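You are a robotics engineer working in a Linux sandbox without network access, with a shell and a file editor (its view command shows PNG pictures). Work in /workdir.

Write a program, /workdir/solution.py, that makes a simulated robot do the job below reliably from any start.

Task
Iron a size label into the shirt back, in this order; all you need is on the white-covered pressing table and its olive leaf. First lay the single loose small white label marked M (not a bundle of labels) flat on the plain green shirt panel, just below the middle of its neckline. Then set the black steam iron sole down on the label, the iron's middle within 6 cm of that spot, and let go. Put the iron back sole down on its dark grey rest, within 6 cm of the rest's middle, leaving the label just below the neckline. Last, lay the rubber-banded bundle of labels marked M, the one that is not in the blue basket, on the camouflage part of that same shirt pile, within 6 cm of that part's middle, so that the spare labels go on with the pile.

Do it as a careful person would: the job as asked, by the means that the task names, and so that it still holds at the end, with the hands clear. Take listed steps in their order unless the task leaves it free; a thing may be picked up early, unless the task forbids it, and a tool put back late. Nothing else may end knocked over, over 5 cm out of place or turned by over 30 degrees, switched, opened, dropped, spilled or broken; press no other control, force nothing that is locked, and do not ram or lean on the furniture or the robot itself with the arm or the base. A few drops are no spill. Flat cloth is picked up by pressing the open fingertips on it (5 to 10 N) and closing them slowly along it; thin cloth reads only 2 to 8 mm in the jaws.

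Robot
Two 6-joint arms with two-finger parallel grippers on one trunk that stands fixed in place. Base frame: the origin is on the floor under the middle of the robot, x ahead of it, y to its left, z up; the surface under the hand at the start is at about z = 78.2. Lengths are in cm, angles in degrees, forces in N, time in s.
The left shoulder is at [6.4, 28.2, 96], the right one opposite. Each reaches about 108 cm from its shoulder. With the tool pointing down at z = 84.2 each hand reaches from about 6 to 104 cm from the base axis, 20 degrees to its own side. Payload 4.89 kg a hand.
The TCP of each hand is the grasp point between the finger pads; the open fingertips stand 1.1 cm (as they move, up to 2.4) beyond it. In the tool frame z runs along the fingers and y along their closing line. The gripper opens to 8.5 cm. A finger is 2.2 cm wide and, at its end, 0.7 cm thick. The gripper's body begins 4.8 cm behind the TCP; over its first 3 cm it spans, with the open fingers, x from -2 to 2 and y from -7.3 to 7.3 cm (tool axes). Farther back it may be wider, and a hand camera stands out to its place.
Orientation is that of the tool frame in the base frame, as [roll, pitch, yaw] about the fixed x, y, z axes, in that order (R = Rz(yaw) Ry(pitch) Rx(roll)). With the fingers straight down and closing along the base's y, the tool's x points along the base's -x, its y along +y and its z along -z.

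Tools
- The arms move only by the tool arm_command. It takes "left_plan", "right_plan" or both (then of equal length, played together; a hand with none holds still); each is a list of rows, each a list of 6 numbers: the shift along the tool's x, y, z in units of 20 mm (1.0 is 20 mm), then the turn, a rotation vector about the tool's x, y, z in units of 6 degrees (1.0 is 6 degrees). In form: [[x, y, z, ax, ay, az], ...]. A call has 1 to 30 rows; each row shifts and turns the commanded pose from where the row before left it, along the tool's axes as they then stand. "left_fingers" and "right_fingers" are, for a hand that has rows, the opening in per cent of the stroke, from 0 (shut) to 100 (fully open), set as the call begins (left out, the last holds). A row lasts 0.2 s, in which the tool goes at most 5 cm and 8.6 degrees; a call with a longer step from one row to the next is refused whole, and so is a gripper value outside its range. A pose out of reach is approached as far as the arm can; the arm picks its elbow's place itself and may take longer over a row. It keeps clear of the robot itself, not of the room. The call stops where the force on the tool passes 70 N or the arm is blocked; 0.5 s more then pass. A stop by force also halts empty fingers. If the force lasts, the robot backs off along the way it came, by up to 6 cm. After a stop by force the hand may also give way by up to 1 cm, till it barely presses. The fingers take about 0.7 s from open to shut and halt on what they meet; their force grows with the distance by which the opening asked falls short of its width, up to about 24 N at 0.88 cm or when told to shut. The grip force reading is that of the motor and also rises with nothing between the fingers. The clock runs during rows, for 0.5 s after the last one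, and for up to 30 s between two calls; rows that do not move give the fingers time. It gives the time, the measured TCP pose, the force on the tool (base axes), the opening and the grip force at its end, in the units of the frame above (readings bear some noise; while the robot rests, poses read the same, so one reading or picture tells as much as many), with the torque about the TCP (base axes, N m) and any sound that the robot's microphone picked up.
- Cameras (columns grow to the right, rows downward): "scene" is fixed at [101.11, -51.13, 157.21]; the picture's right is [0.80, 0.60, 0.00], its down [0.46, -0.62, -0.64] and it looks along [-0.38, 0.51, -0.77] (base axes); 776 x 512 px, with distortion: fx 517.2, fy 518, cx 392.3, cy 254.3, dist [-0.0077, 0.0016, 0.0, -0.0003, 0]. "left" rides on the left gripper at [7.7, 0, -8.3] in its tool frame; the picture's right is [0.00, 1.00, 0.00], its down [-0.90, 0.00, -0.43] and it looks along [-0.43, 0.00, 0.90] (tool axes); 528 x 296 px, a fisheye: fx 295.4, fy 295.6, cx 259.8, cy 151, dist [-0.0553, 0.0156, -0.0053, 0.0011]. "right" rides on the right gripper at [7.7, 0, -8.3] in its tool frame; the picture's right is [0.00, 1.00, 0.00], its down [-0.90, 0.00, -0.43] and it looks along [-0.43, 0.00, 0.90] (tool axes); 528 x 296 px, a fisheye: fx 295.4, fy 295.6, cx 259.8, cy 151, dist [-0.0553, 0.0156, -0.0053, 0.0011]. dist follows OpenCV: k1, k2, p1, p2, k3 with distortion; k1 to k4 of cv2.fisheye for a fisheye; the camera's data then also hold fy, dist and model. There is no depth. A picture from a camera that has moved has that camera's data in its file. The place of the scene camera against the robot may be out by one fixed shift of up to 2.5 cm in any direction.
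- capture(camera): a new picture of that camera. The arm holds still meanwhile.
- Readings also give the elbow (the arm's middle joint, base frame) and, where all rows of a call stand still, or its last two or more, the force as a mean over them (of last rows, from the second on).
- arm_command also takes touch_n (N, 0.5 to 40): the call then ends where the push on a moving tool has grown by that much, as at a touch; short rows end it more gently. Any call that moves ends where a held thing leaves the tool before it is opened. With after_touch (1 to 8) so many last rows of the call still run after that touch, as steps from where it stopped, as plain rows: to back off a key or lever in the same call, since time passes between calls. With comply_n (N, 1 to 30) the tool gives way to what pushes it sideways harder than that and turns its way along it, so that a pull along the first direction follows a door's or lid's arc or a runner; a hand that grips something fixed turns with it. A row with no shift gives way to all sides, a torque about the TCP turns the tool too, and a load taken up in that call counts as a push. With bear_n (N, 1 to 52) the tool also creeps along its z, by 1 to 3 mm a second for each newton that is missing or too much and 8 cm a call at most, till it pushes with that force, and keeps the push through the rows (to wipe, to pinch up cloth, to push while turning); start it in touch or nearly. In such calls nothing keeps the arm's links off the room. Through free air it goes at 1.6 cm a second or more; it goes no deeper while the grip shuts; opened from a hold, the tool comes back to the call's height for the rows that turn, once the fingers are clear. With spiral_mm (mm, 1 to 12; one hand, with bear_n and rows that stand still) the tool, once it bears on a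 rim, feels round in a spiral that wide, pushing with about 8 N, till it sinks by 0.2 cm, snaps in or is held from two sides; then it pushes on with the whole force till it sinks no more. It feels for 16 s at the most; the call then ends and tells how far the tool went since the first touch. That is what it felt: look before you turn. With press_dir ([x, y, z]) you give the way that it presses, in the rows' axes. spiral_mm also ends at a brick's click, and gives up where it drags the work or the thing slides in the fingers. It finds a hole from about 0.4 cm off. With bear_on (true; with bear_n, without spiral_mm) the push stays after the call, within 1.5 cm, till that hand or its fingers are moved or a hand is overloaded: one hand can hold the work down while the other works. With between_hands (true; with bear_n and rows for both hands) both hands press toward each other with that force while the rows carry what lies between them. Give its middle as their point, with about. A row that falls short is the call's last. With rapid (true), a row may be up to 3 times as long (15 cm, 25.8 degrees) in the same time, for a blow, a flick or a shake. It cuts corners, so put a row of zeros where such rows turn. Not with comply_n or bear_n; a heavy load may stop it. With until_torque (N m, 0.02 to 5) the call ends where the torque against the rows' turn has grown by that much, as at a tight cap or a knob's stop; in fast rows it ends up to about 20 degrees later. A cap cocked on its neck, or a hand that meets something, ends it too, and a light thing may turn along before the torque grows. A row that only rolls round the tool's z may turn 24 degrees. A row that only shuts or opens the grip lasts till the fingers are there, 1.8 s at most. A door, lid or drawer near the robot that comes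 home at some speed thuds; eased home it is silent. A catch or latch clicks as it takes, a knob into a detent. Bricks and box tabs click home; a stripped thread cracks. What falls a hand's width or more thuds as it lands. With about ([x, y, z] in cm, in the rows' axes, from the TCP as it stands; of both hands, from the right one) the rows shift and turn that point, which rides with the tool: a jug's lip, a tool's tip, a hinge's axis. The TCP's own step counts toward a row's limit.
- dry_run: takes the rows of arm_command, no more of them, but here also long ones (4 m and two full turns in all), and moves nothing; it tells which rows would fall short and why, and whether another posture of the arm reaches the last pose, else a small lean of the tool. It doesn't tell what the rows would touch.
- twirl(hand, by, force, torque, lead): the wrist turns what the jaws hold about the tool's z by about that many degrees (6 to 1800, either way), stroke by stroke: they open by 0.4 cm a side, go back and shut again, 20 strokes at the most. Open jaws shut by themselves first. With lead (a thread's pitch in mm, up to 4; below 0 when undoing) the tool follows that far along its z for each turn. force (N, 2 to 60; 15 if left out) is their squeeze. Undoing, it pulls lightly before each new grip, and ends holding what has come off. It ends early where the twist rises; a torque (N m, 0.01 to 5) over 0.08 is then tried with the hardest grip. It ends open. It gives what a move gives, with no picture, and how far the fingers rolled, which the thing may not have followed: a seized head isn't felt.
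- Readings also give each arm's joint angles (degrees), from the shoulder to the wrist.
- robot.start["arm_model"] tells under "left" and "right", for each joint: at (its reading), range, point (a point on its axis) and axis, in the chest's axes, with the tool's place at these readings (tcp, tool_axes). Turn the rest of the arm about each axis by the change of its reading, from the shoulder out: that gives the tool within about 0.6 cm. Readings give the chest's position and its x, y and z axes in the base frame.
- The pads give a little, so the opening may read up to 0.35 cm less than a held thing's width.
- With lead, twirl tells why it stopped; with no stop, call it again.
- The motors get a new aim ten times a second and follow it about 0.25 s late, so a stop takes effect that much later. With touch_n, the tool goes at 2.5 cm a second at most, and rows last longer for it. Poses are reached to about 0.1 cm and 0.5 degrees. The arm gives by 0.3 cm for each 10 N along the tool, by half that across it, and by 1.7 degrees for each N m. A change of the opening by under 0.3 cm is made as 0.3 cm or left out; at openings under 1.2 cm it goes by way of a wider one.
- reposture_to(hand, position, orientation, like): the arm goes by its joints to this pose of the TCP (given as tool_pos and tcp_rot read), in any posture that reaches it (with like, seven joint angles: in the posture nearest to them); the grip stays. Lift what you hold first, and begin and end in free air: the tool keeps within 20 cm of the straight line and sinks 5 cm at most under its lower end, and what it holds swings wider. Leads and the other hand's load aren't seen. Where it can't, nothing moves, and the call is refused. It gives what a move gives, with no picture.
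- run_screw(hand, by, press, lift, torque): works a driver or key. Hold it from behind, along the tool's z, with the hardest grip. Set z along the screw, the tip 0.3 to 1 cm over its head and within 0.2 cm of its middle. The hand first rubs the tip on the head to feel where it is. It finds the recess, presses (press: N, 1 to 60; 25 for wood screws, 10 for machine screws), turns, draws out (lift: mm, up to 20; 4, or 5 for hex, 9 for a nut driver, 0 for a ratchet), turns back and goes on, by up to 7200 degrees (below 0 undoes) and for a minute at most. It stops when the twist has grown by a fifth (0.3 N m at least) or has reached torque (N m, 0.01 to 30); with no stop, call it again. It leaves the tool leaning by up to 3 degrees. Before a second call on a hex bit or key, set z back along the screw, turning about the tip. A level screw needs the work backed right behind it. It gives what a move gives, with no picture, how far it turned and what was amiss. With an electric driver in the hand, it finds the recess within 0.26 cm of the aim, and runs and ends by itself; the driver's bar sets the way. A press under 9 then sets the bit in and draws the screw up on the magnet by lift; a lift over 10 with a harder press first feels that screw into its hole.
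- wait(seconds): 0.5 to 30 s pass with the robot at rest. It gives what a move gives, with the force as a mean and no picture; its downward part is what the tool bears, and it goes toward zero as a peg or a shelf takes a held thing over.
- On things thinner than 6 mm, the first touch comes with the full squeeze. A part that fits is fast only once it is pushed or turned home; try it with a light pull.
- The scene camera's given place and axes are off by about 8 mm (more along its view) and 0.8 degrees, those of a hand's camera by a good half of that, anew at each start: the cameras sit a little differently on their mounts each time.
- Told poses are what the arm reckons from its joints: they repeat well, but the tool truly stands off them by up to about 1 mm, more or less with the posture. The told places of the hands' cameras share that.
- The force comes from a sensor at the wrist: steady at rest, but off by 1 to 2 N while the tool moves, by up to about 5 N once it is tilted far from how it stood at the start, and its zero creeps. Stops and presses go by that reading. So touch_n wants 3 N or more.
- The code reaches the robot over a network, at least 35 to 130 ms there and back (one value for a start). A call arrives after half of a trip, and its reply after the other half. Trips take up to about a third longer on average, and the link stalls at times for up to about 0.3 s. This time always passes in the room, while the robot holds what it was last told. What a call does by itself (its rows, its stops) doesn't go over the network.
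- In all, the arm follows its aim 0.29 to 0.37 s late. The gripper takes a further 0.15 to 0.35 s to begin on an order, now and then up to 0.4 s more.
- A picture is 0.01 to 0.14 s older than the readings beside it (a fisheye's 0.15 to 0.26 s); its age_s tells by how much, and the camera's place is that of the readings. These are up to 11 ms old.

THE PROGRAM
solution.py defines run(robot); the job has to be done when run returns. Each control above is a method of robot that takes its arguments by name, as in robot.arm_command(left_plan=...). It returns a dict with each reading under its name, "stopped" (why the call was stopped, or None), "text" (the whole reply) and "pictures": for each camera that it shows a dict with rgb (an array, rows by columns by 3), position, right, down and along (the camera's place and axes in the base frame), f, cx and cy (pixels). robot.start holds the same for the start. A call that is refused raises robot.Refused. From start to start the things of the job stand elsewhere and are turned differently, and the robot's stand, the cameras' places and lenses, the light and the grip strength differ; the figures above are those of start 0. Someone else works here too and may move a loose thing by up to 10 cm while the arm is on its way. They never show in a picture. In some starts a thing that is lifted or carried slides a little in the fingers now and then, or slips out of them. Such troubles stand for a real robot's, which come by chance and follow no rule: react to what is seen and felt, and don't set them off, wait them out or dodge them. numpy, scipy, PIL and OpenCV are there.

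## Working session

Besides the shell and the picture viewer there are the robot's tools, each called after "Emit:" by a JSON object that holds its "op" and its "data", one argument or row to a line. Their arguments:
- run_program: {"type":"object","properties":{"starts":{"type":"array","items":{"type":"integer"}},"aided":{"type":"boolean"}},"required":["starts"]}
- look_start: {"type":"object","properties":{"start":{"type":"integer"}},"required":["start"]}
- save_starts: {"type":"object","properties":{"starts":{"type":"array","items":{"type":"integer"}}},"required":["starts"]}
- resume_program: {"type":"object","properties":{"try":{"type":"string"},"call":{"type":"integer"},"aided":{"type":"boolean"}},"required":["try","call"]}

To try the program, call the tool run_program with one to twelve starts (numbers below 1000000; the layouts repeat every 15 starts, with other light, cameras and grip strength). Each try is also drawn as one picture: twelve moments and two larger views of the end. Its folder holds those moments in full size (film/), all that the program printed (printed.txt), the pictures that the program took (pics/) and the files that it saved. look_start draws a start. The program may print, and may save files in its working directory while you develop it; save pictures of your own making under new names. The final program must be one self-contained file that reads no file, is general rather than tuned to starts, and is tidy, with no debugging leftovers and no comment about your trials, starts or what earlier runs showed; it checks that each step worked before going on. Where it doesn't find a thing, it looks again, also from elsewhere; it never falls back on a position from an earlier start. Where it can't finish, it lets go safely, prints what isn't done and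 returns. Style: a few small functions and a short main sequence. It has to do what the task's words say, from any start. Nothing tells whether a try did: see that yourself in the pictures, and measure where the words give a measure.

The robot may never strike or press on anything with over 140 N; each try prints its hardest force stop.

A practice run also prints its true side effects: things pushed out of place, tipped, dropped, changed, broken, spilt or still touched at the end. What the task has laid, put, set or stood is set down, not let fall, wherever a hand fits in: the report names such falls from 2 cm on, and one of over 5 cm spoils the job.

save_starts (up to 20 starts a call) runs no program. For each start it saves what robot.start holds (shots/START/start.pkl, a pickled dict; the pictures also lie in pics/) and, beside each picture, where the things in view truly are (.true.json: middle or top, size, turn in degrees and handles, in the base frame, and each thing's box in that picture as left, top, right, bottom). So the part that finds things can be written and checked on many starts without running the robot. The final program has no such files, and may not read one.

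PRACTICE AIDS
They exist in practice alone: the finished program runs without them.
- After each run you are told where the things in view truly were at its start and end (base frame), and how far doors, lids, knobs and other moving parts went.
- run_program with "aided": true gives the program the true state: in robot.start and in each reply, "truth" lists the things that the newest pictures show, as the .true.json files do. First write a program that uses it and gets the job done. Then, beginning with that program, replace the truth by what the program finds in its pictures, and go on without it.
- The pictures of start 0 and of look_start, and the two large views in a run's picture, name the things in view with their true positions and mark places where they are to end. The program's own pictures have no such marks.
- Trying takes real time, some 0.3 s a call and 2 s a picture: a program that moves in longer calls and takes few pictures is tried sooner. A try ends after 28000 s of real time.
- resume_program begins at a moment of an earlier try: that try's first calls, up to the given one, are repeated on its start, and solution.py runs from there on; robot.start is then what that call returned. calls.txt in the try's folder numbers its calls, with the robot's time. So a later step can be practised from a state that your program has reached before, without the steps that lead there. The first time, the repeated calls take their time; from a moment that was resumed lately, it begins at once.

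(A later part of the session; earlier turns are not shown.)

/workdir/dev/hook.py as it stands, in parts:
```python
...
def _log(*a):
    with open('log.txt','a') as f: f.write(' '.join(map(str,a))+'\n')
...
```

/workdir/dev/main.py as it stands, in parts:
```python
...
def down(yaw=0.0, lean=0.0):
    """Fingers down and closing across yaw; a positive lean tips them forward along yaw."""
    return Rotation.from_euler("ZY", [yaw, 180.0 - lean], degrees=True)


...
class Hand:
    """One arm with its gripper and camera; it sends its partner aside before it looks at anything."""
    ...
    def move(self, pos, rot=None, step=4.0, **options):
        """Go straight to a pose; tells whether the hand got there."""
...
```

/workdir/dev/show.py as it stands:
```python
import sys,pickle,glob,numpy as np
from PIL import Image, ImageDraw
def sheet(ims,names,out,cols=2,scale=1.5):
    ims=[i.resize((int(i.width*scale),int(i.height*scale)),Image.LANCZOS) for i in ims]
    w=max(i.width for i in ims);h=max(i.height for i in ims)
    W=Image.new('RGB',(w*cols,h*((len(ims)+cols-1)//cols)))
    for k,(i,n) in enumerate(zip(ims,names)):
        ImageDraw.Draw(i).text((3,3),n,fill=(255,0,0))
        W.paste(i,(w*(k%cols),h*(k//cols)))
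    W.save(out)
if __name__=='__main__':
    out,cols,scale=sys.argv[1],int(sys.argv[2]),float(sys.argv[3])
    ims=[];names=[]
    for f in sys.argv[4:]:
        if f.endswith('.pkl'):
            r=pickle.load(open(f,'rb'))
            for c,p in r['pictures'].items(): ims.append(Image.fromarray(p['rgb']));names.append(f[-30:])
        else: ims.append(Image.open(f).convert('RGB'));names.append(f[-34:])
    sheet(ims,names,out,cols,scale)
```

View /workdir/runs/010_start8/film.png

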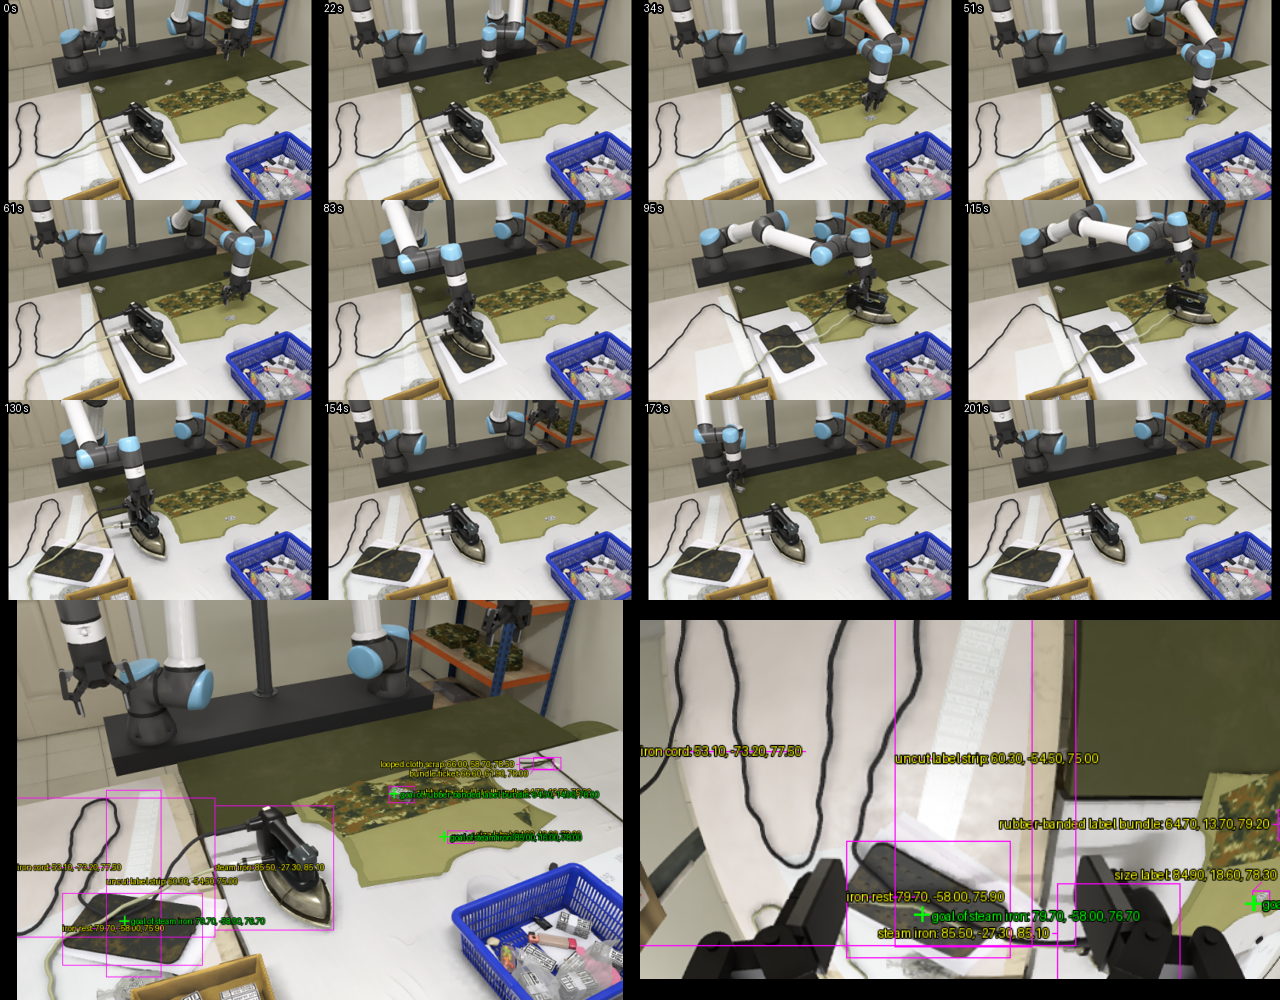

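```bash
cd /workdir; cut -c1-230 runs/010_start8/log.txt
```

```text
2.0 r 7 8.5 {} [48.0, -52.91, 109.98] [179.7, 0.0, 179.9] F [0.4, 1.1, 0.4] T [-0.16, 0.08, 0.01] w 8.51 0.1  
3.5 l 4 8.5 {} [63.99, 21.01, 115.99] [179.9, -9.9, 180.0] F [1.2, 0.2, -0.4] T [-0.04, 0.21, 0.01] w 8.51 0.1  
4.5 l 2 None {} [63.98, 21.0, 115.99] [180.0, -10.1, 180.0] F [1.2, 0.3, -0.4] T [-0.03, 0.2, 0.01] w 8.51 0.0  
## mount_error [-0.25 -0.29  0.4 ]
## look 1
## shirt_in Shirt(spot=array([84.75, 18.25]), yaw=-3.552713678800501e-15, camouflage=array([64.42, 13.6 ]))
6.3 l 5 8.5 {} [45.01, 15.01, 115.95] [179.9, -19.9, -180.0] F [1.4, 0.3, -0.5] T [0.0, 0.25, 0.03] w 8.51 0.1  
7.4 l 2 None {} [45.0, 15.0, 115.99] [179.9, -20.0, 179.9] F [1.3, 0.0, -0.4] T [0.02, 0.24, 0.02] w 8.51 0.1  
## look 2
## tags_in [Tag(xy=array([42.67,  5.24]), yaw=-48.366416931152344, length=6.045709609985352, width=3.0228543281555176, banded=False)]
9.9 l 8 8.5 {} [42.71, 5.22, 89.07] [-180.0, -0.1, -138.4] F [0.7, 0.6, 0.4] T [-0.08, 0.11, 0.02] w 8.51 0.0  
10.9 l 2 None {} [42.71, 5.21, 89.06] [-179.9, 0.0, -138.4] F [0.4, 0.5, 0.2] T [-0.06, 0.08, 0.02] w 8.51 0.1  
## look 3
## tags_in [Tag(xy=array([42.81,  4.91]), yaw=-47.86241149902344, length=5.867315292358398, width=2.94919490814209, banded=False)]
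12.6 l 2 3.6 {} [42.85, 4.9, 81.6] [-179.8, 0.1, -137.8] F [0.5, 0.6, 0.2] T [-0.08, 0.08, 0.01] w 3.63 0.1  
14.5 l 11 None {'touch_n': 4} [42.84, 4.88, 80.4] [-179.9, 0.1, -137.8] F [0.5, 0.4, 1.2] T [-0.02, 0.09, 0.02] w 3.63 0.0 stopped in row 6 (left hand): the force on the tool changed by as much as was asked; the commanded pose now
15.7 l 3 None {'bear_n': 7} [42.85, 4.88, 80.38] [-179.9, 0.1, -137.8] F [-0.6, 1.3, 6.5] T [0.01, 0.17, 0.02] w 3.63 0.4  
22.2 l 5 0 {'bear_n': 7} [42.82, 4.9, 80.51] [180.0, 0.2, -137.8] F [0.4, 0.0, 1.3] T [-0.01, 0.02, 0.01] w 0.15 5.9  
23.4 l 3 None {} [42.86, 4.89, 82.34] [-179.9, 0.2, -137.8] F [0.4, 0.0, -0.2] T [0.0, 0.06, -0.01] w 0.15 5.7  
27.1 l 15 None {} [84.75, 18.29, 82.24] [180.0, -0.2, -179.9] F [0.5, 0.0, 0.7] T [-0.02, 0.08, 0.0] w 0.15 6.5  
29.1 l 11 None {'touch_n': 3} [84.71, 18.32, 80.71] [180.0, -0.1, -179.9] F [0.4, 0.7, 1.7] T [-0.1, 0.11, 0.01] w 0.15 6.3 stopped in row 7 (left hand): the force on the tool changed by as much as was asked; the commanded pose no
30.3 l 3 None {'bear_n': 5} [84.71, 18.32, 80.7] [-180.0, 0.0, -179.9] F [-0.1, 0.7, 4.0] T [-0.06, 0.12, 0.02] w 0.15 6.3  
32.6 l 5 3.6 {'bear_n': 5} [84.72, 18.28, 80.57] [-179.6, -0.2, -179.9] F [0.3, -0.2, 4.8] T [0.01, 0.11, 0.02] w 3.56 0.2  
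34.2 l 5 None {} [84.7, 18.3, 85.37] [-179.6, -0.2, -179.9] F [0.9, 0.3, -0.4] T [-0.06, 0.15, -0.01] w 3.56 0.0  
## carry_label [84.7 18.3]
35.7 l 1 8.5 {} [84.74, 18.29, 89.0] [179.8, 0.2, -179.9] F [0.5, 0.2, 0.1] T [-0.03, 0.08, 0.0] w 8.51 0.1  
36.7 l 2 None {} [84.73, 18.28, 89.0] [179.8, 0.2, -179.9] F [0.7, 0.2, -0.1] T [-0.03, 0.1, 0.0] w 8.51 0.0  
## look 4
## tags_in [Tag(xy=array([85.02, 18.74]), yaw=-90.0, length=5.359999656677246, width=3.0400004386901855, banded=False)]
39.9 l 12 0.8 {} [84.98, 18.78, 82.62] [-179.7, -0.3, 89.9] F [0.7, 0.9, 0.6] T [-0.12, 0.11, 0.01] w 0.79 0.0  
42.4 l 13 None {'touch_n': 6} [84.98, 18.68, 80.72] [-179.7, -0.3, 90.1] F [0.4, 0.6, 2.3] T [-0.06, 0.11, 0.0] w 0.79 0.1 stopped in row 10 (left hand): the force on the tool changed by as much as was asked; the commanded pose no
43.6 l 3 None {'bear_n': 8} [84.98, 18.68, 80.71] [-179.8, -0.3, 90.0] F [-1.0, 0.8, 8.2] T [-0.03, 0.19, 0.01] w 0.79 0.0  
44.9 l 3 None {} [84.95, 18.69, 82.68] [-179.7, -0.3, 90.1] F [0.9, 0.4, -0.2] T [-0.06, 0.15, -0.01] w 0.79 0.1  
45.7 l 1 0.8 {} [85.02, 20.43, 82.59] [-180.0, 0.4, 90.0] F [0.8, 0.0, 0.5] T [0.0, 0.12, 0.0] w 0.79 0.1  
48.1 l 12 None {'touch_n': 6} [85.13, 20.47, 80.74] [-179.9, 0.4, 90.1] F [0.5, 0.6, 2.3] T [-0.03, 0.12, 0.02] w 0.79 0.1 stopped in row 9 (left hand): the force on the tool changed by as much as was asked; the commanded pose now
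49.4 l 3 None {'bear_n': 8} [85.13, 20.47, 80.69] [-180.0, 0.4, 90.1] F [-1.0, 0.5, 8.9] T [0.03, 0.17, 0.01] w 0.79 0.1  
50.6 l 3 None {} [85.04, 20.46, 82.76] [-180.0, 0.4, 90.1] F [1.1, 0.2, 0.2] T [0.0, 0.16, -0.02] w 0.79 0.1  
51.5 l 1 0.8 {} [84.98, 17.03, 82.53] [179.9, -0.1, 89.6] F [0.9, 1.2, 0.2] T [-0.16, 0.12, 0.01] w 0.79 0.1  
53.9 l 12 None {'touch_n': 6} [84.96, 17.01, 80.73] [179.9, -0.1, 89.6] F [0.1, 0.3, 1.9] T [-0.01, 0.07, 0.01] w 0.79 0.0 stopped in row 9 (left hand): the force on the tool changed by as much as was asked; the commanded pose now
55.2 l 3 None {'bear_n': 8} [84.96, 17.01, 80.72] [179.8, -0.1, 89.6] F [-1.8, 0.8, 8.3] T [-0.02, 0.12, 0.0] w 0.84 0.2  
56.4 l 3 None {} [84.97, 17.01, 82.71] [179.8, -0.1, 89.6] F [0.4, 0.8, 0.0] T [-0.11, 0.05, -0.01] w 0.79 0.0  
57.3 l 1 None {} [85.0, 17.02, 86.75] [179.8, -0.1, 89.6] F [0.8, 0.7, -0.1] T [-0.09, 0.12, -0.01] w 0.79 0.0  
60.3 l 12 8.5 {} [85.02, 18.74, 88.95] [-180.0, -0.2, -180.0] F [0.4, -0.1, -0.3] T [0.01, 0.06, 0.0] w 8.51 0.1  
61.4 l 2 None {} [85.04, 18.72, 88.99] [-180.0, -0.2, -180.0] F [0.7, -0.1, -0.2] T [0.02, 0.11, 0.0] w 8.51 0.1  
## look 5
## tags_in [Tag(xy=array([84.88, 18.67]), yaw=86.63346099853516, length=5.768853187561035, width=2.99247407913208, banded=False)]
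63.1 l 4 None {} [85.05, 18.73, 101.97] [-180.0, -0.2, -180.0] F [0.6, -0.4, -0.1] T [0.08, 0.1, -0.01] w 8.51 0.0  
66.3 l 13 8.5 {} [47.91, 52.91, 110.04] [-179.9, 0.0, -180.0] F [1.1, -0.1, 0.0] T [0.03, 0.16, 0.0] w 8.51 0.0  
69.4 r 12 8.5 {} [74.99, -18.0, 108.8] [-179.9, -0.3, 179.9] F [-0.3, 0.4, 0.4] T [-0.05, -0.05, 0.0] w 8.51 0.0  
70.5 r 2 None {} [74.98, -18.08, 108.82] [-180.0, -0.2, 179.9] F [-0.1, 0.6, 0.8] T [-0.09, -0.02, 0.0] w 8.51 0.2  
## mount_error [ 0.11 -0.13 -0.35]
## look 6
## pattern_in Place(xy=array([ 83.74, -23.49]), yaw=np.float64(18.5), z=79.1)
## score 0.69
72.2 r 3 8.5 {} [80.92, -24.4, 109.07] [179.9, 0.0, -161.4] F [0.4, 0.9, 0.7] T [-0.14, 0.06, 0.02] w 8.51 0.0  
73.3 r 2 None {} [80.93, -24.4, 109.07] [-180.0, 0.0, -161.5] F [0.3, 0.8, 0.5] T [-0.13, 0.06, 0.02] w 8.51 0.1  
## look 7
## pattern_in Place(xy=array([ 83.35, -23.31]), yaw=np.float64(17.0), z=79.1)
## score 0.77
## least_lean 15
75.1 r 3 7.5 {} [82.11, -23.71, 99.12] [-179.9, 15.1, -162.7] F [0.4, 0.1, 0.7] T [-0.07, 0.15, -0.01] w 7.52 0.1  
76.2 r 2 None {} [82.11, -23.69, 99.13] [-179.9, 15.1, -162.7] F [0.7, 0.2, 0.8] T [-0.07, 0.18, 0.0] w 7.52 0.1  
80.0 r 6 None {'touch_n': 10} [82.09, -23.71, 91.09] [-179.9, 15.1, -162.7] F [0.4, 0.8, 0.9] T [-0.12, 0.16, -0.02] w 7.52 0.1  
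82.7 r 5 0 {} [82.1, -23.75, 91.11] [-179.9, 15.2, -162.9] F [0.9, -1.5, 1.9] T [-0.18, 0.34, -0.13] w 3.19 31.9  
84.7 r 6 None {} [82.15, -23.66, 93.61] [179.8, 14.9, -162.8] F [-0.1, 0.5, -20.9] T [0.07, 0.15, 0.0] w 3.17 32.0  
89.5 r 21 None {} [80.81, 17.4, 93.45] [-179.7, 15.0, -142.6] F [-0.1, -1.2, -20.0] T [-0.25, 0.26, -0.14] w 3.19 31.7  
92.4 r 20 None {'touch_n': 12} [80.72, 17.44, 90.87] [-179.4, 14.8, -142.2] F [0.6, 0.8, -14.8] T [-0.28, 0.12, 0.04] w 3.19 31.2 stopped in row 12 (right hand): the force on the tool changed by as much as was asked; the commanded
93.5 r 2 None {} [80.77, 17.45, 90.88] [-179.4, 14.7, -142.3] F [-0.1, 0.6, -16.1] T [-0.32, 0.2, 0.01] w 3.19 31.1  
94.6 r 2 None {} [80.76, 17.45, 90.85] [-179.4, 14.9, -142.3] F [-0.1, 2.2, -8.5] T [-0.2, 0.06, 0.03] w 3.19 31.7  
95.7 r 2 None {} [80.76, 17.4, 90.84] [-179.5, 15.0, -142.3] F [-0.7, 1.5, -3.8] T [-0.3, 0.29, 0.02] w 3.19 32.1  
96.5 r 1 None {} [80.76, 17.42, 90.83] [-179.5, 15.2, -142.3] F [-0.5, 1.1, 1.4] T [-0.31, 0.38, -0.03] w 3.19 32.0  
97.6 r 2 None {} [80.76, 17.42, 90.83] [-179.5, 15.2, -142.3] F [-1.3, 0.6, 2.2] T [-0.29, 0.3, 0.0] w 3.19 32.1  
101.1 r 5 7.5 {} [80.64, 17.34, 90.91] [-179.4, 15.3, -142.2] F [0.2, 0.4, 1.3] T [-0.1, 0.11, -0.02] w 7.48 0.2  
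102.3 r 3 None {} [80.74, 17.39, 97.98] [-179.4, 15.3, -142.2] F [0.5, 1.1, 1.2] T [-0.19, 0.17, -0.01] w 7.48 0.1  ['right hand out of reach, approached as far as the arm can: row 3 (row 3: joint 3 at its end (1 is at the shoulde
## carry_iron Place(xy=array([81.79, 18.21]), yaw=37.7, z=78.2)
104.2 r 5 8.5 {} [71.54, 10.26, 109.03] [180.0, 9.0, -142.3] F [0.1, 0.6, 1.0] T [-0.13, 0.07, -0.02] w 8.51 0.1  
105.2 r 2 None {} [71.52, 10.27, 109.01] [180.0, 8.9, -142.3] F [0.1, 0.4, 1.0] T [-0.08, 0.06, 0.01] w 8.51 0.1  
## look 8
## pattern_in Place(xy=array([82.29, 18.54]), yaw=np.float64(36.5), z=78.2)
## score 0.69
108.1 r 9 8.5 {} [78.34, -24.13, 108.92] [179.8, 3.8, -180.0] F [0.3, 0.5, 0.8] T [-0.1, 0.06, 0.01] w 8.51 0.1  
109.2 r 2 None {} [78.33, -24.08, 108.92] [180.0, 3.9, 180.0] F [0.4, 0.7, 0.5] T [-0.09, 0.05, -0.03] w 8.51 0.1  
## look 9
## pattern_in Place(xy=array([ 86.08, -25.51]), yaw=np.float64(-171.5), z=79.1)
## score 0.83
## find_rest Place(xy=array([ 83.17, -24.33]), yaw=np.float64(8.5), z=79.1)
112.2 r 9 8.5 {} [71.89, 10.89, 109.01] [-179.9, 9.1, -143.4] F [0.2, 0.0, 0.4] T [0.0, 0.05, -0.01] w 8.51 0.0  
113.2 r 2 None {} [71.87, 10.83, 109.08] [180.0, 9.2, -143.5] F [-0.3, -0.2, 0.6] T [0.0, 0.0, 0.0] w 8.51 0.1  
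## look 10
## pattern_in Place(xy=array([81.89, 18.53]), yaw=np.float64(38.5), z=78.2)
## score 0.66
## least_lean 20
115.2 r 4 7.5 {} [80.89, 17.74, 98.23] [179.8, 19.8, -141.8] F [-0.3, 0.5, 1.3] T [-0.11, 0.06, -0.02] w 7.52 0.1  
116.2 r 2 None {} [80.88, 17.76, 98.11] [179.7, 19.9, -141.8] F [0.2, 0.5, 1.5] T [-0.14, 0.12, -0.04] w 7.52 0.0  
120.0 r 6 None {'touch_n': 10} [80.87, 17.72, 90.23] [179.7, 19.9, -141.8] F [-0.3, 0.9, 1.3] T [-0.22, 0.08, -0.02] w 7.52 0.1  
122.5 r 5 0 {} [80.93, 17.66, 90.24] [179.8, 19.9, -141.9] F [1.6, -1.4, 2.4] T [-0.2, 0.12, -0.07] w 3.19 31.4  
125.4 r 7 None {} [80.9, 17.75, 93.74] [179.5, 19.8, -142.1] F [-0.2, -0.9, -21.1] T [-0.02, 0.13, -0.16] w 3.19 32.0  
130.4 r 22 None {} [82.09, -24.46, 93.86] [-179.6, 19.9, -171.3] F [0.3, 1.5, -20.4] T [0.02, 0.06, 0.03] w 3.19 32.0  
134.3 r 20 None {'touch_n': 12} [82.14, -24.49, 90.07] [-179.8, 19.8, -171.4] F [0.4, 1.1, -17.1] T [-0.05, -0.08, -0.03] w 3.19 31.8 stopped in row 17 (right hand): the force on the tool changed by as much as was asked; the comma
135.4 r 2 None {} [82.1, -24.51, 90.09] [-179.7, 19.9, -171.4] F [0.7, 2.2, -18.5] T [-0.06, 0.2, -0.02] w 3.19 31.8  
136.4 r 2 None {} [82.12, -24.51, 90.08] [-179.6, 20.0, -171.3] F [1.9, 2.5, -7.9] T [-0.1, 0.47, -0.04] w 3.19 32.0  
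137.5 r 2 None {} [82.12, -24.51, 90.08] [-179.6, 20.1, -171.3] F [2.6, 2.9, -9.1] T [-0.08, 0.09, -0.02] w 3.19 32.1  
138.5 r 2 None {} [82.12, -24.51, 90.08] [-179.6, 20.3, -171.3] F [1.7, 2.7, 1.4] T [-0.02, 0.26, -0.02] w 3.19 31.5  
139.6 r 2 None {} [82.12, -24.51, 90.07] [-179.6, 20.4, -171.3] F [1.6, 2.8, 1.6] T [-0.05, 0.14, 0.04] w 3.19 31.2  
143.5 r 5 7.5 {} [82.03, -24.51, 90.03] [-179.8, 20.0, -171.3] F [0.6, 0.4, 0.6] T [-0.1, 0.21, -0.04] w 7.48 0.1  
144.8 r 3 None {} [82.12, -24.54, 99.15] [-179.7, 20.0, -171.3] F [-0.1, -0.2, 0.1] T [-0.01, 0.06, -0.03] w 7.48 0.1  
## carry_iron Place(xy=array([ 83.41, -24.31]), yaw=8.700000000000001, z=79.1)
146.2 r 3 8.5 {} [80.39, -24.79, 108.97] [-179.8, 0.4, -171.0] F [-0.4, 0.4, 0.8] T [-0.05, -0.05, 0.0] w 8.47 0.0  
147.3 r 2 None {} [80.42, -24.76, 108.97] [-179.8, 0.2, -171.0] F [-0.2, 0.0, 0.5] T [-0.01, -0.02, 0.01] w 8.47 0.0  
## look 11
## pattern_in Place(xy=array([ 82.69, -24.41]), yaw=np.float64(9.5), z=79.1)
## score 0.74
150.4 r 11 8.5 {} [47.84, -52.92, 109.89] [179.5, 0.0, 179.9] F [0.1, 0.1, 0.7] T [-0.01, 0.04, 0.0] w 8.47 0.0  
153.9 l 10 8.5 {} [64.08, 21.13, 115.84] [179.9, -10.1, 180.0] F [0.7, -0.1, 0.2] T [0.02, 0.12, 0.01] w 8.51 0.0  
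155.8 l 2 None {} [64.03, 21.05, 115.85] [179.9, -10.1, 180.0] F [0.8, 0.2, -0.2] T [-0.03, 0.14, 0.03] w 8.51 0.0  
## look 12
## shirt_in Shirt(spot=array([84.74, 17.87]), yaw=1.9091525077819878, camouflage=array([64.41, 13.65]))
158.3 l 9 8.5 {} [84.82, 18.65, 89.04] [179.8, -0.1, 180.0] F [0.6, 0.4, 0.7] T [-0.06, 0.1, 0.02] w 8.51 0.0  
159.4 l 2 None {} [84.84, 18.66, 88.97] [179.8, 0.0, 180.0] F [0.2, 0.5, 0.3] T [-0.08, 0.04, 0.02] w 8.51 0.1  
## look 13
## tags_in [Tag(xy=array([84.79, 18.66]), yaw=86.633544921875, length=5.7782464027404785, width=2.8938260078430176, banded=False)]
160.9 l 4 None {} [84.84, 18.68, 101.97] [179.8, 0.0, 180.0] F [0.5, 0.3, -0.6] T [-0.02, 0.07, 0.0] w 8.51 0.2  
164.2 l 13 8.5 {} [48.08, 52.98, 110.05] [-179.5, -0.1, -180.0] F [0.6, 0.0, -0.2] T [0.02, 0.09, 0.0] w 8.51 0.1  
166.9 r 10 8.5 {} [45.11, -14.93, 115.92] [-179.4, -20.0, 179.8] F [0.1, 0.4, 0.3] T [-0.02, -0.08, 0.04] w 8.47 0.0  
168.0 r 2 None {} [45.09, -14.96, 115.93] [-179.7, -20.1, 179.6] F [-0.5, 0.4, 0.2] T [-0.04, -0.16, 0.06] w 8.47 0.1  
## look 14
## tags_in [Tag(xy=array([ 35.46, -33.95]), yaw=37.40538024902344, length=6.093192100524902, width=3.5605921745300293, banded=True)]
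170.7 r 9 8.5 {} [35.58, -33.94, 88.91] [179.8, 0.0, -142.5] F [0.3, 0.2, 0.5] T [0.01, 0.02, 0.0] w 8.47 0.1  
171.7 r 2 None {} [35.57, -33.95, 88.92] [-180.0, -0.1, -142.5] F [0.2, -0.1, 0.9] T [0.04, 0.02, 0.01] w 8.47 0.0  
## look 15
## tags_in [Tag(xy=array([ 35.03, -34.19]), yaw=38.15728759765625, length=5.805273056030273, width=2.9655442237854004, banded=True)]
173.5 r 2 5.5 {} [34.99, -34.13, 82.95] [180.0, -0.1, -142.0] F [-0.1, 0.9, 0.3] T [-0.13, -0.02, 0.03] w 5.48 0.1  
176.6 r 14 None {'touch_n': 4} [35.08, -34.18, 79.96] [179.9, -0.1, -142.0] F [0.7, 0.6, 1.6] T [-0.08, 0.01, 0.0] w 5.48 0.0 stopped in row 13 (right hand): the force on the tool changed by as much as was asked; the commanded pos
177.4 r 1 None {} [35.06, -34.16, 80.67] [180.0, -0.1, -142.0] F [-0.4, 0.2, 0.4] T [-0.03, -0.06, 0.01] w 5.48 0.1  
179.5 r 4 2.0 {} [35.05, -34.15, 80.69] [-180.0, -0.1, -141.5] F [0.1, 0.2, 0.6] T [-0.04, 0.01, 0.01] w 2.99 28.6  
180.3 r 1 None {} [34.96, -34.23, 82.51] [-180.0, -0.1, -141.5] F [-0.2, 0.0, 0.5] T [0.01, -0.02, -0.02] w 2.99 29.1  
184.2 r 16 None {} [35.28, 13.7, 82.77] [-179.8, 0.1, -141.5] F [-0.1, 0.3, 0.3] T [-0.01, -0.02, 0.01] w 2.99 28.6  
186.8 r 10 None {} [64.5, 13.52, 82.47] [-179.9, 0.1, -141.5] F [0.0, 0.2, 0.2] T [-0.01, -0.01, 0.01] w 2.99 28.7  
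188.8 r 12 None {'touch_n': 4} [64.52, 13.54, 81.17] [-179.9, 0.1, -141.5] F [-0.5, -0.1, 2.0] T [-0.03, -0.04, 0.01] w 2.99 28.4 stopped in row 7 (right hand): the force on the tool changed by as much as was asked; the commanded 
190.8 r 4 5.5 {} [64.51, 13.54, 81.15] [-179.9, 0.1, -141.5] F [-0.2, 0.3, 0.5] T [-0.05, -0.02, 0.01] w 5.48 0.1  
192.1 r 3 None {} [64.47, 13.53, 87.09] [-179.9, 0.1, -141.5] F [0.3, 0.8, 0.5] T [-0.13, 0.05, -0.03] w 5.48 0.1  
## carry_bundle [64.47 13.53]
193.7 r 5 8.5 {} [64.51, 13.52, 89.0] [179.9, -0.1, 179.5] F [-0.1, 0.3, 0.6] T [-0.03, -0.01, 0.01] w 8.47 0.0  
194.8 r 2 None {} [64.52, 13.52, 89.0] [179.9, -0.1, 179.7] F [0.0, 0.0, 0.5] T [0.0, 0.0, 0.01] w 8.47 0.1  
## look 16
## tags_in [Tag(xy=array([64.53, 13.61]), yaw=39.35176086425781, length=6.193563461303711, width=2.9606854915618896, banded=True)]
196.3 r 4 None {} [64.49, 13.54, 102.05] [179.9, 0.0, 179.7] F [-0.5, 0.2, -0.3] T [-0.05, -0.06, 0.0] w 8.47 0.0  
200.6 r 18 8.5 {} [48.04, -53.12, 110.02] [179.6, 0.0, -179.8] F [-0.1, 0.3, 0.3] T [-0.03, -0.02, 0.01] w 8.47 0.0  
```

```bash
cd /workdir; ls runs/010_start8/film; python dev/show.py pics/s.png 2 1.2 runs/010_start8/film/*0[5-9]* runs/010_start8/v09.pkl; python - <<'E'
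import json
for c in('scene','right'):
  for t in json.load(open(f'shots/8/pics/000_{c}.true.json'))['things']:
    if any(k in t['name'] for k in('cord','hose','rest','paper','lead','strip')): print({k:v for k,v in t.items() if k!='box'})
E
```

```text
00_0s.png
01_22s.png
02_34s.png
03_51s.png
04_61s.png
05_83s.png
06_95s.png
07_115s.png
08_130s.png
09_154s.png
10_173s.png
11_201s.png
{'name': 'iron rest', 'centre': [86.6, -25.6, 78.6], 'size': [14.4, 24.8, 1.1], 'yaw': -82.0, 'tilt': 0, 'foot_top_z': [78.1, 79.2]}
{'name': 'uncut label strip', 'centre': [61.6, -45.8, 75.0], 'corners': [[92.5, -47.3, 75.0], [31.5, -38.5, 75.0], [30.7, -44.3, 75.0], [91.7, -53.1, 75.0]], 'top_z': 75.1, 'own_corners': [[31.5, -38.5, 75.0], [30.7, -44.3, 75.0], [91.7, -53.1, 75.0], [92.5, -47.3, 75.0]], 'lies_open': 1.0}
{'name': 'iron rest', 'centre': [86.6, -25.6, 78.6], 'size': [14.4, 24.8, 1.1], 'yaw': -82.0, 'tilt': 0, 'foot_top_z': [78.1, 79.2]}
{'name': 'uncut label strip', 'centre': [61.6, -45.8, 75.0], 'corners': [[92.5, -47.3, 75.0], [31.5, -38.5, 75.0], [30.7, -44.3, 75.0], [91.7, -53.1, 75.0]], 'top_z': 75.1, 'own_corners': [[31.5, -38.5, 75.0], [30.7, -44.3, 75.0], [91.7, -53.1, 75.0], [92.5, -47.3, 75.0]], 'lies_open': 1.0}
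```

View /workdir/pics/s.png

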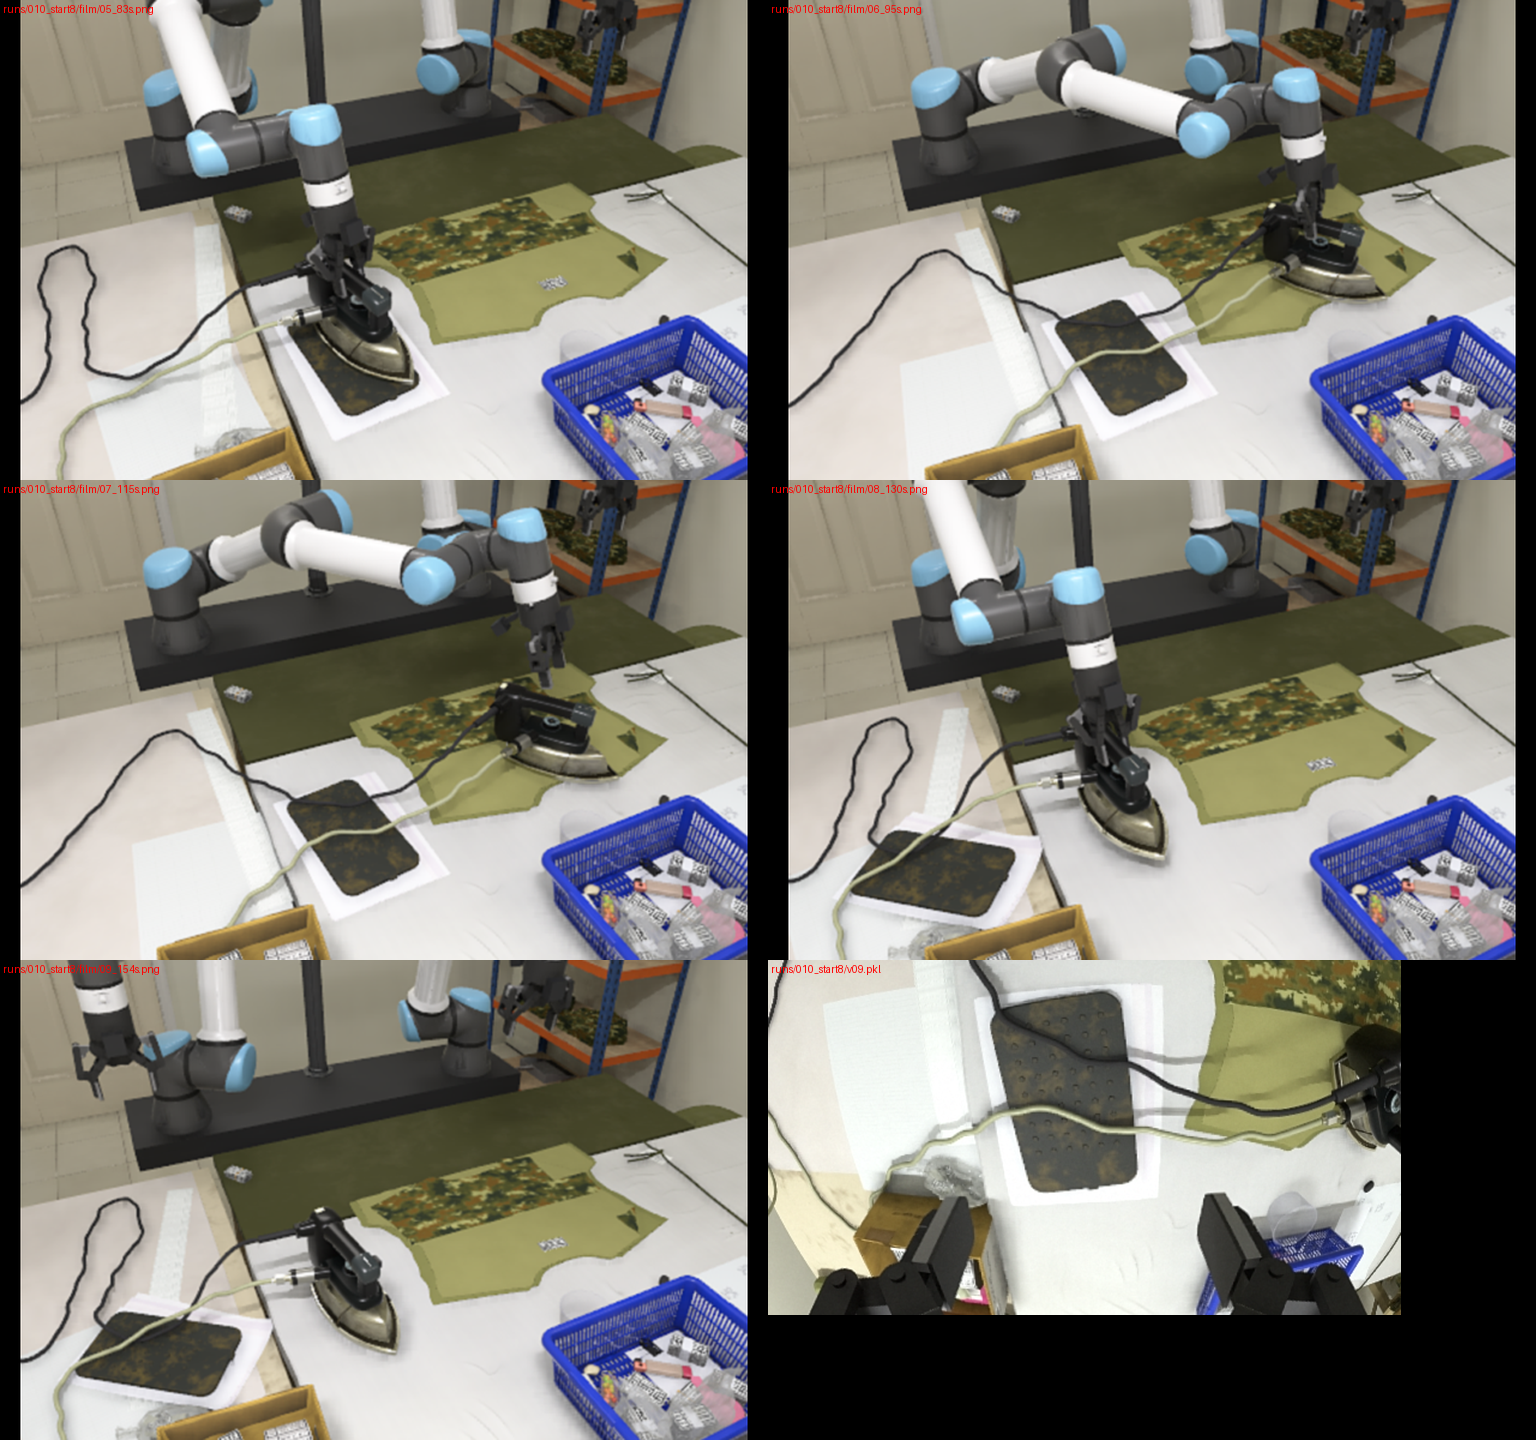

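```bash
cd /workdir; grep -n -E "^(8[0-9]|9[0-9]|10[0-9]|11[0-9]) " runs/010_start8/calls.txt | awk '{printf "%s %s %s; ", $1,$2,$4}'; cat > dev/x1.py <<'E'

def _tr(r,name):
    t=r.get('truth',[]); t=t.get('things',[]) if isinstance(t,dict) else t
    return [x for x in t if x['name']==name]
def snap(robot,n):
    r=robot.capture(camera='scene'); _pk.dump(r,open(n+'.pkl','wb'))
    _log('##',n,[(t['centre'],t['yaw']) for t in _tr(r,'iron rest')],[t['centre'] for t in _tr(r,'uncut label strip')])
def run(robot):
    h=Hand(robot,'right')
    a=h.pos.copy(); b=np.array([82.09,-24.46,93.7])
    for i in range(1,9):
        h.move(a+(b-a)*i/8,down(38+(8.5-38)*i/8,20),step=2); snap(robot,'s%d'%i)
E
cat dev/main.py dev/hook.py dev/x1.py > solution.py
```

```text
80:80 102.5 dry_run; 81:81 102.5 dry_run; 82:82 104.2 arm_command; 83:83 105.2 arm_command; 84:84 105.3 capture; 85:85 105.6 dry_run; 86:86 105.6 dry_run; 87:87 105.7 dry_run; 88:88 105.7 dry_run; 89:89 108.1 arm_command; 90:90 109.2 arm_command; 91:91 109.2 capture; 92:92 109.6 dry_run; 93:93 109.6 dry_run; 94:94 109.6 dry_run; 95:95 109.7 dry_run; 96:96 109.7 dry_run; 97:97 112.2 arm_command; 98:98 113.2 arm_command; 99:99 113.3 capture; 100:100 113.6 dry_run; 101:101 113.6 dry_run; 102:102 113.6 dry_run; 103:103 113.7 dry_run; 104:104 113.7 dry_run; 105:105 115.2 arm_command; 106:106 116.2 arm_command; 107:107 120.0 arm_command; 108:108 122.5 arm_command; 109:109 125.4 arm_command; 110:110 130.4 arm_command; 111:111 134.3 arm_command; 112:112 135.4 arm_command; 113:113 136.4 arm_command; 114:114 137.5 arm_command; 115:115 138.5 arm_command; 116:116 139.6 arm_command; 117:117 143.5 arm_command; 118:118 144.8 arm_command; 119:119 144.8 dry_run; 
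```

Emit:
{"op": "resume_program", "data": {
  "try": "010_start8",
  "call": 109,
  "aided": true
}}

```text
start 8: the program ran to its end; ended at 136 s after 16 calls; force stops 0; side effects: iron rest was pushed out of place; iron is still touched; picture: runs/011_start8/film.png
truly, at the start (base frame, cm): size label middle [43.0, 5.0, 78.0], its own corners [[40.0, 6.2, 78.0], [43.9, 1.9, 78.0], [46.0, 3.8, 78.0], [42.1, 8.1, 78.0]], 100% lying open; panel neck area top [85.0, 16.3, 78.0], turned -90.0 degrees; steam iron middle [86.2, -26.0, 86.3], turned 17.0 degrees; pressing table top [101.0, 30.0, 78.0], turned -90.0 degrees; iron rest middle [86.6, -25.6, 78.6], turned -82.0 degrees; rubber-banded label bundle middle [35.3, -34.1, 78.8], turned 37.0 degrees; shirt back panel middle [72.7, 17.7, 78.0], its own corners [[52.9, 46.2, 78.0], [55.4, -12.3, 78.0], [90.4, -8.6, 78.0], [87.6, 46.3, 78.0]], 100% lying open; shirt back panel middle [72.3, 16.8, 78.2], its own corners [[53.4, 44.3, 78.2], [54.9, -11.2, 78.2], [89.6, -8.8, 78.2], [82.6, 36.3, 78.3]], 100% lying open; shirt back panel middle [72.9, 16.1, 78.1], its own corners [[54.2, 45.6, 78.1], [55.1, -14.2, 78.0], [90.5, -11.1, 78.0], [88.1, 44.2, 78.1]], 100% lying open; shirt back panel middle [64.0, 15.9, 78.3], its own corners [[54.4, 44.8, 78.3], [55.0, -12.5, 78.2], [58.8, -10.6, 78.4], [66.1, 32.0, 78.5]], 57% lying open; iron heat dial middle [83.7, -22.6, 87.1], turned to 180.0 degrees (shut 0.0, open 240.0); steam button middle [88.5, -19.6, 91.8], slid to -0.0 (shut 0.0, open 0.4); uncut label strip middle [61.6, -45.8, 75.0], its own corners [[31.5, -38.5, 75.0], [30.7, -44.3, 75.0], [91.7, -53.1, 75.0], [92.5, -47.3, 75.0]], 100% lying open; looped cloth scrap middle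 [66.0, 58.7, 78.5]; eraser middle [102.5, 31.2, 78.6], turned -52.0 degrees; bundle ticket middle [66.6, 61.9, 78.0], its own corners [[63.1, 63.5, 78.0], [64.1, 59.0, 78.0], [70.1, 60.4, 78.0], [69.1, 64.9, 78.0]], 100% lying open
truly, at the end (base frame, cm): size label middle [84.9, 18.6, 78.3], its own corners [[83.6, 21.5, 78.3], [83.3, 15.8, 78.3], [86.1, 15.6, 78.3], [86.4, 21.4, 78.3]], 100% lying open; panel neck area top [85.0, 16.3, 78.0], turned -90.0 degrees; steam iron middle [85.4, -27.4, 88.8], turned 8.0 degrees; pressing table top [101.0, 30.0, 78.0], turned -90.0 degrees; iron rest middle [80.6, -54.1, 75.8], turned -35.0 degrees; rubber-banded label bundle middle [35.3, -34.1, 78.8], turned 37.0 degrees; iron heat dial middle [83.4, -23.6, 89.6], turned to 180.0 degrees (shut 0.0, open 240.0); steam button middle [88.6, -21.4, 94.3], slid to -0.0 (shut 0.0, open 0.4); loose paper leaf middle [80.8, -51.7, 75.3], its own corners [[63.3, -55.9, 75.0], [79.4, -69.5, 75.0], [97.9, -47.1, 76.6], [82.2, -38.0, 80.1]], 100% lying open; loose paper leaf middle [81.1, -52.3, 75.3], its own corners [[64.1, -57.3, 75.1], [79.7, -69.9, 75.1], [97.8, -47.1, 76.6], [82.6, -38.0, 79.5]], 100% lying open; loose paper leaf middle [81.5, -53.0, 75.3], its own corners [[64.9, -57.9, 75.1], [79.2, -70.1, 75.1], [97.8, -47.8, 77.1], [83.8, -38.1, 78.6]], 100% lying open; loose paper leaf middle [81.9, -53.8, 75.3], its own corners [[65.9, -59.6, 75.1], [79.6, -70.6, 75.1], [97.6, -47.7, 77.0], [84.1, -38.2, 77.8]], 100% lying open; looped cloth scrap middle [66.0, 58.7, 78.5]; uncut label strip middle [61.4, -49.5, 75.0], its own corners [[32.6, -38.2, 75.0], [31.0, -43.8, 75.0], [90.2, -60.8, 75.0], [91.8, -55.3, 75.0]], 100% lying open; knotted offcut bag middle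 [96.8, -54.6, 76.3]; label roll middle [112.1, -43.7, 80.6], turned -93.0 degrees
truly, parts that move: iron heat dial turns from 0 (shut) to 240 (open) degrees: 180 at the start, 180 to 180 on the way, 180 at the end; steam button slides from 0 (shut) to 4 (open) mm: -0 at the start, -0 to -0 on the way, -0 at the end; binder clip handle turns from 0 (shut) to 36 (open) degrees: -0 at the start, -0 to -0 on the way, -0 at the end; lighter trigger slides from 0 (shut) to 5 (open) mm: -0 at the start, -0 to -0 on the way, -0 at the end; split ring turns from -85 (shut) to 85 (open) degrees: -20.4 at the start, -20.4 to -20.4 on the way, -20.4 at the end
```

```bash
cd /workdir; cut -c1-170 runs/011_start8/log.txt; python dev/show.py pics/s.png 3 0.8 runs/011_start8/s[1-8].pkl
```

```text
126.6 r 3 None {} [80.98, 12.58, 93.77] [-179.7, 19.8, -145.1] F [0.2, 3.2, -18.8] T [-0.28, 0.14, 0.07] w 3.19 31.9  
## s1 [([86.6, -25.7, 78.6], -82.0)] []
128.0 r 3 None {} [81.17, 7.13, 93.77] [-179.9, 20.2, -149.3] F [-0.2, 2.5, -19.1] T [-0.19, 0.1, -0.01] w 3.19 32.2  
## s2 [([85.5, -30.5, 78.6], -72.0)] []
129.2 r 3 None {} [81.37, 1.93, 93.63] [179.8, 19.8, -153.5] F [0.6, 2.9, -19.1] T [-0.28, 0.19, 0.02] w 3.19 31.9  
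## s3 [([84.7, -34.3, 78.6], -59.0)] []
130.5 r 3 None {} [81.56, -3.42, 93.66] [179.8, 20.1, -156.8] F [0.6, 1.4, -19.7] T [-0.08, 0.19, 0.03] w 3.19 31.7  
## s4 [([83.7, -39.3, 78.4], -41.0)] []
131.8 r 3 None {} [81.62, -8.6, 93.84] [-179.9, 20.1, -160.3] F [0.6, 2.2, -19.4] T [-0.14, 0.19, 0.01] w 3.19 31.7  
## s5 [([82.7, -43.6, 77.8], -39.0)] []
133.1 r 3 None {} [81.76, -13.91, 93.6] [179.9, 20.0, -163.8] F [1.1, 1.4, -20.1] T [-0.04, 0.22, 0.04] w 3.19 31.6  
## s6 [([81.8, -47.9, 77.4], -36.0)] []
134.4 r 3 None {} [81.97, -19.14, 93.82] [-179.8, 20.0, -167.9] F [0.6, 1.5, -20.2] T [-0.05, 0.17, 0.01] w 3.19 31.7  
## s7 [([81.0, -51.7, 77.1], -35.0)] []
135.7 r 3 None {} [82.02, -24.5, 93.7] [-179.8, 20.1, -171.6] F [0.1, 2.1, -19.6] T [-0.07, 0.15, -0.03] w 3.19 31.9  
## s8 [([80.6, -54.1, 75.8], -35.0)] [[61.4, -49.5, 75.0]]
```

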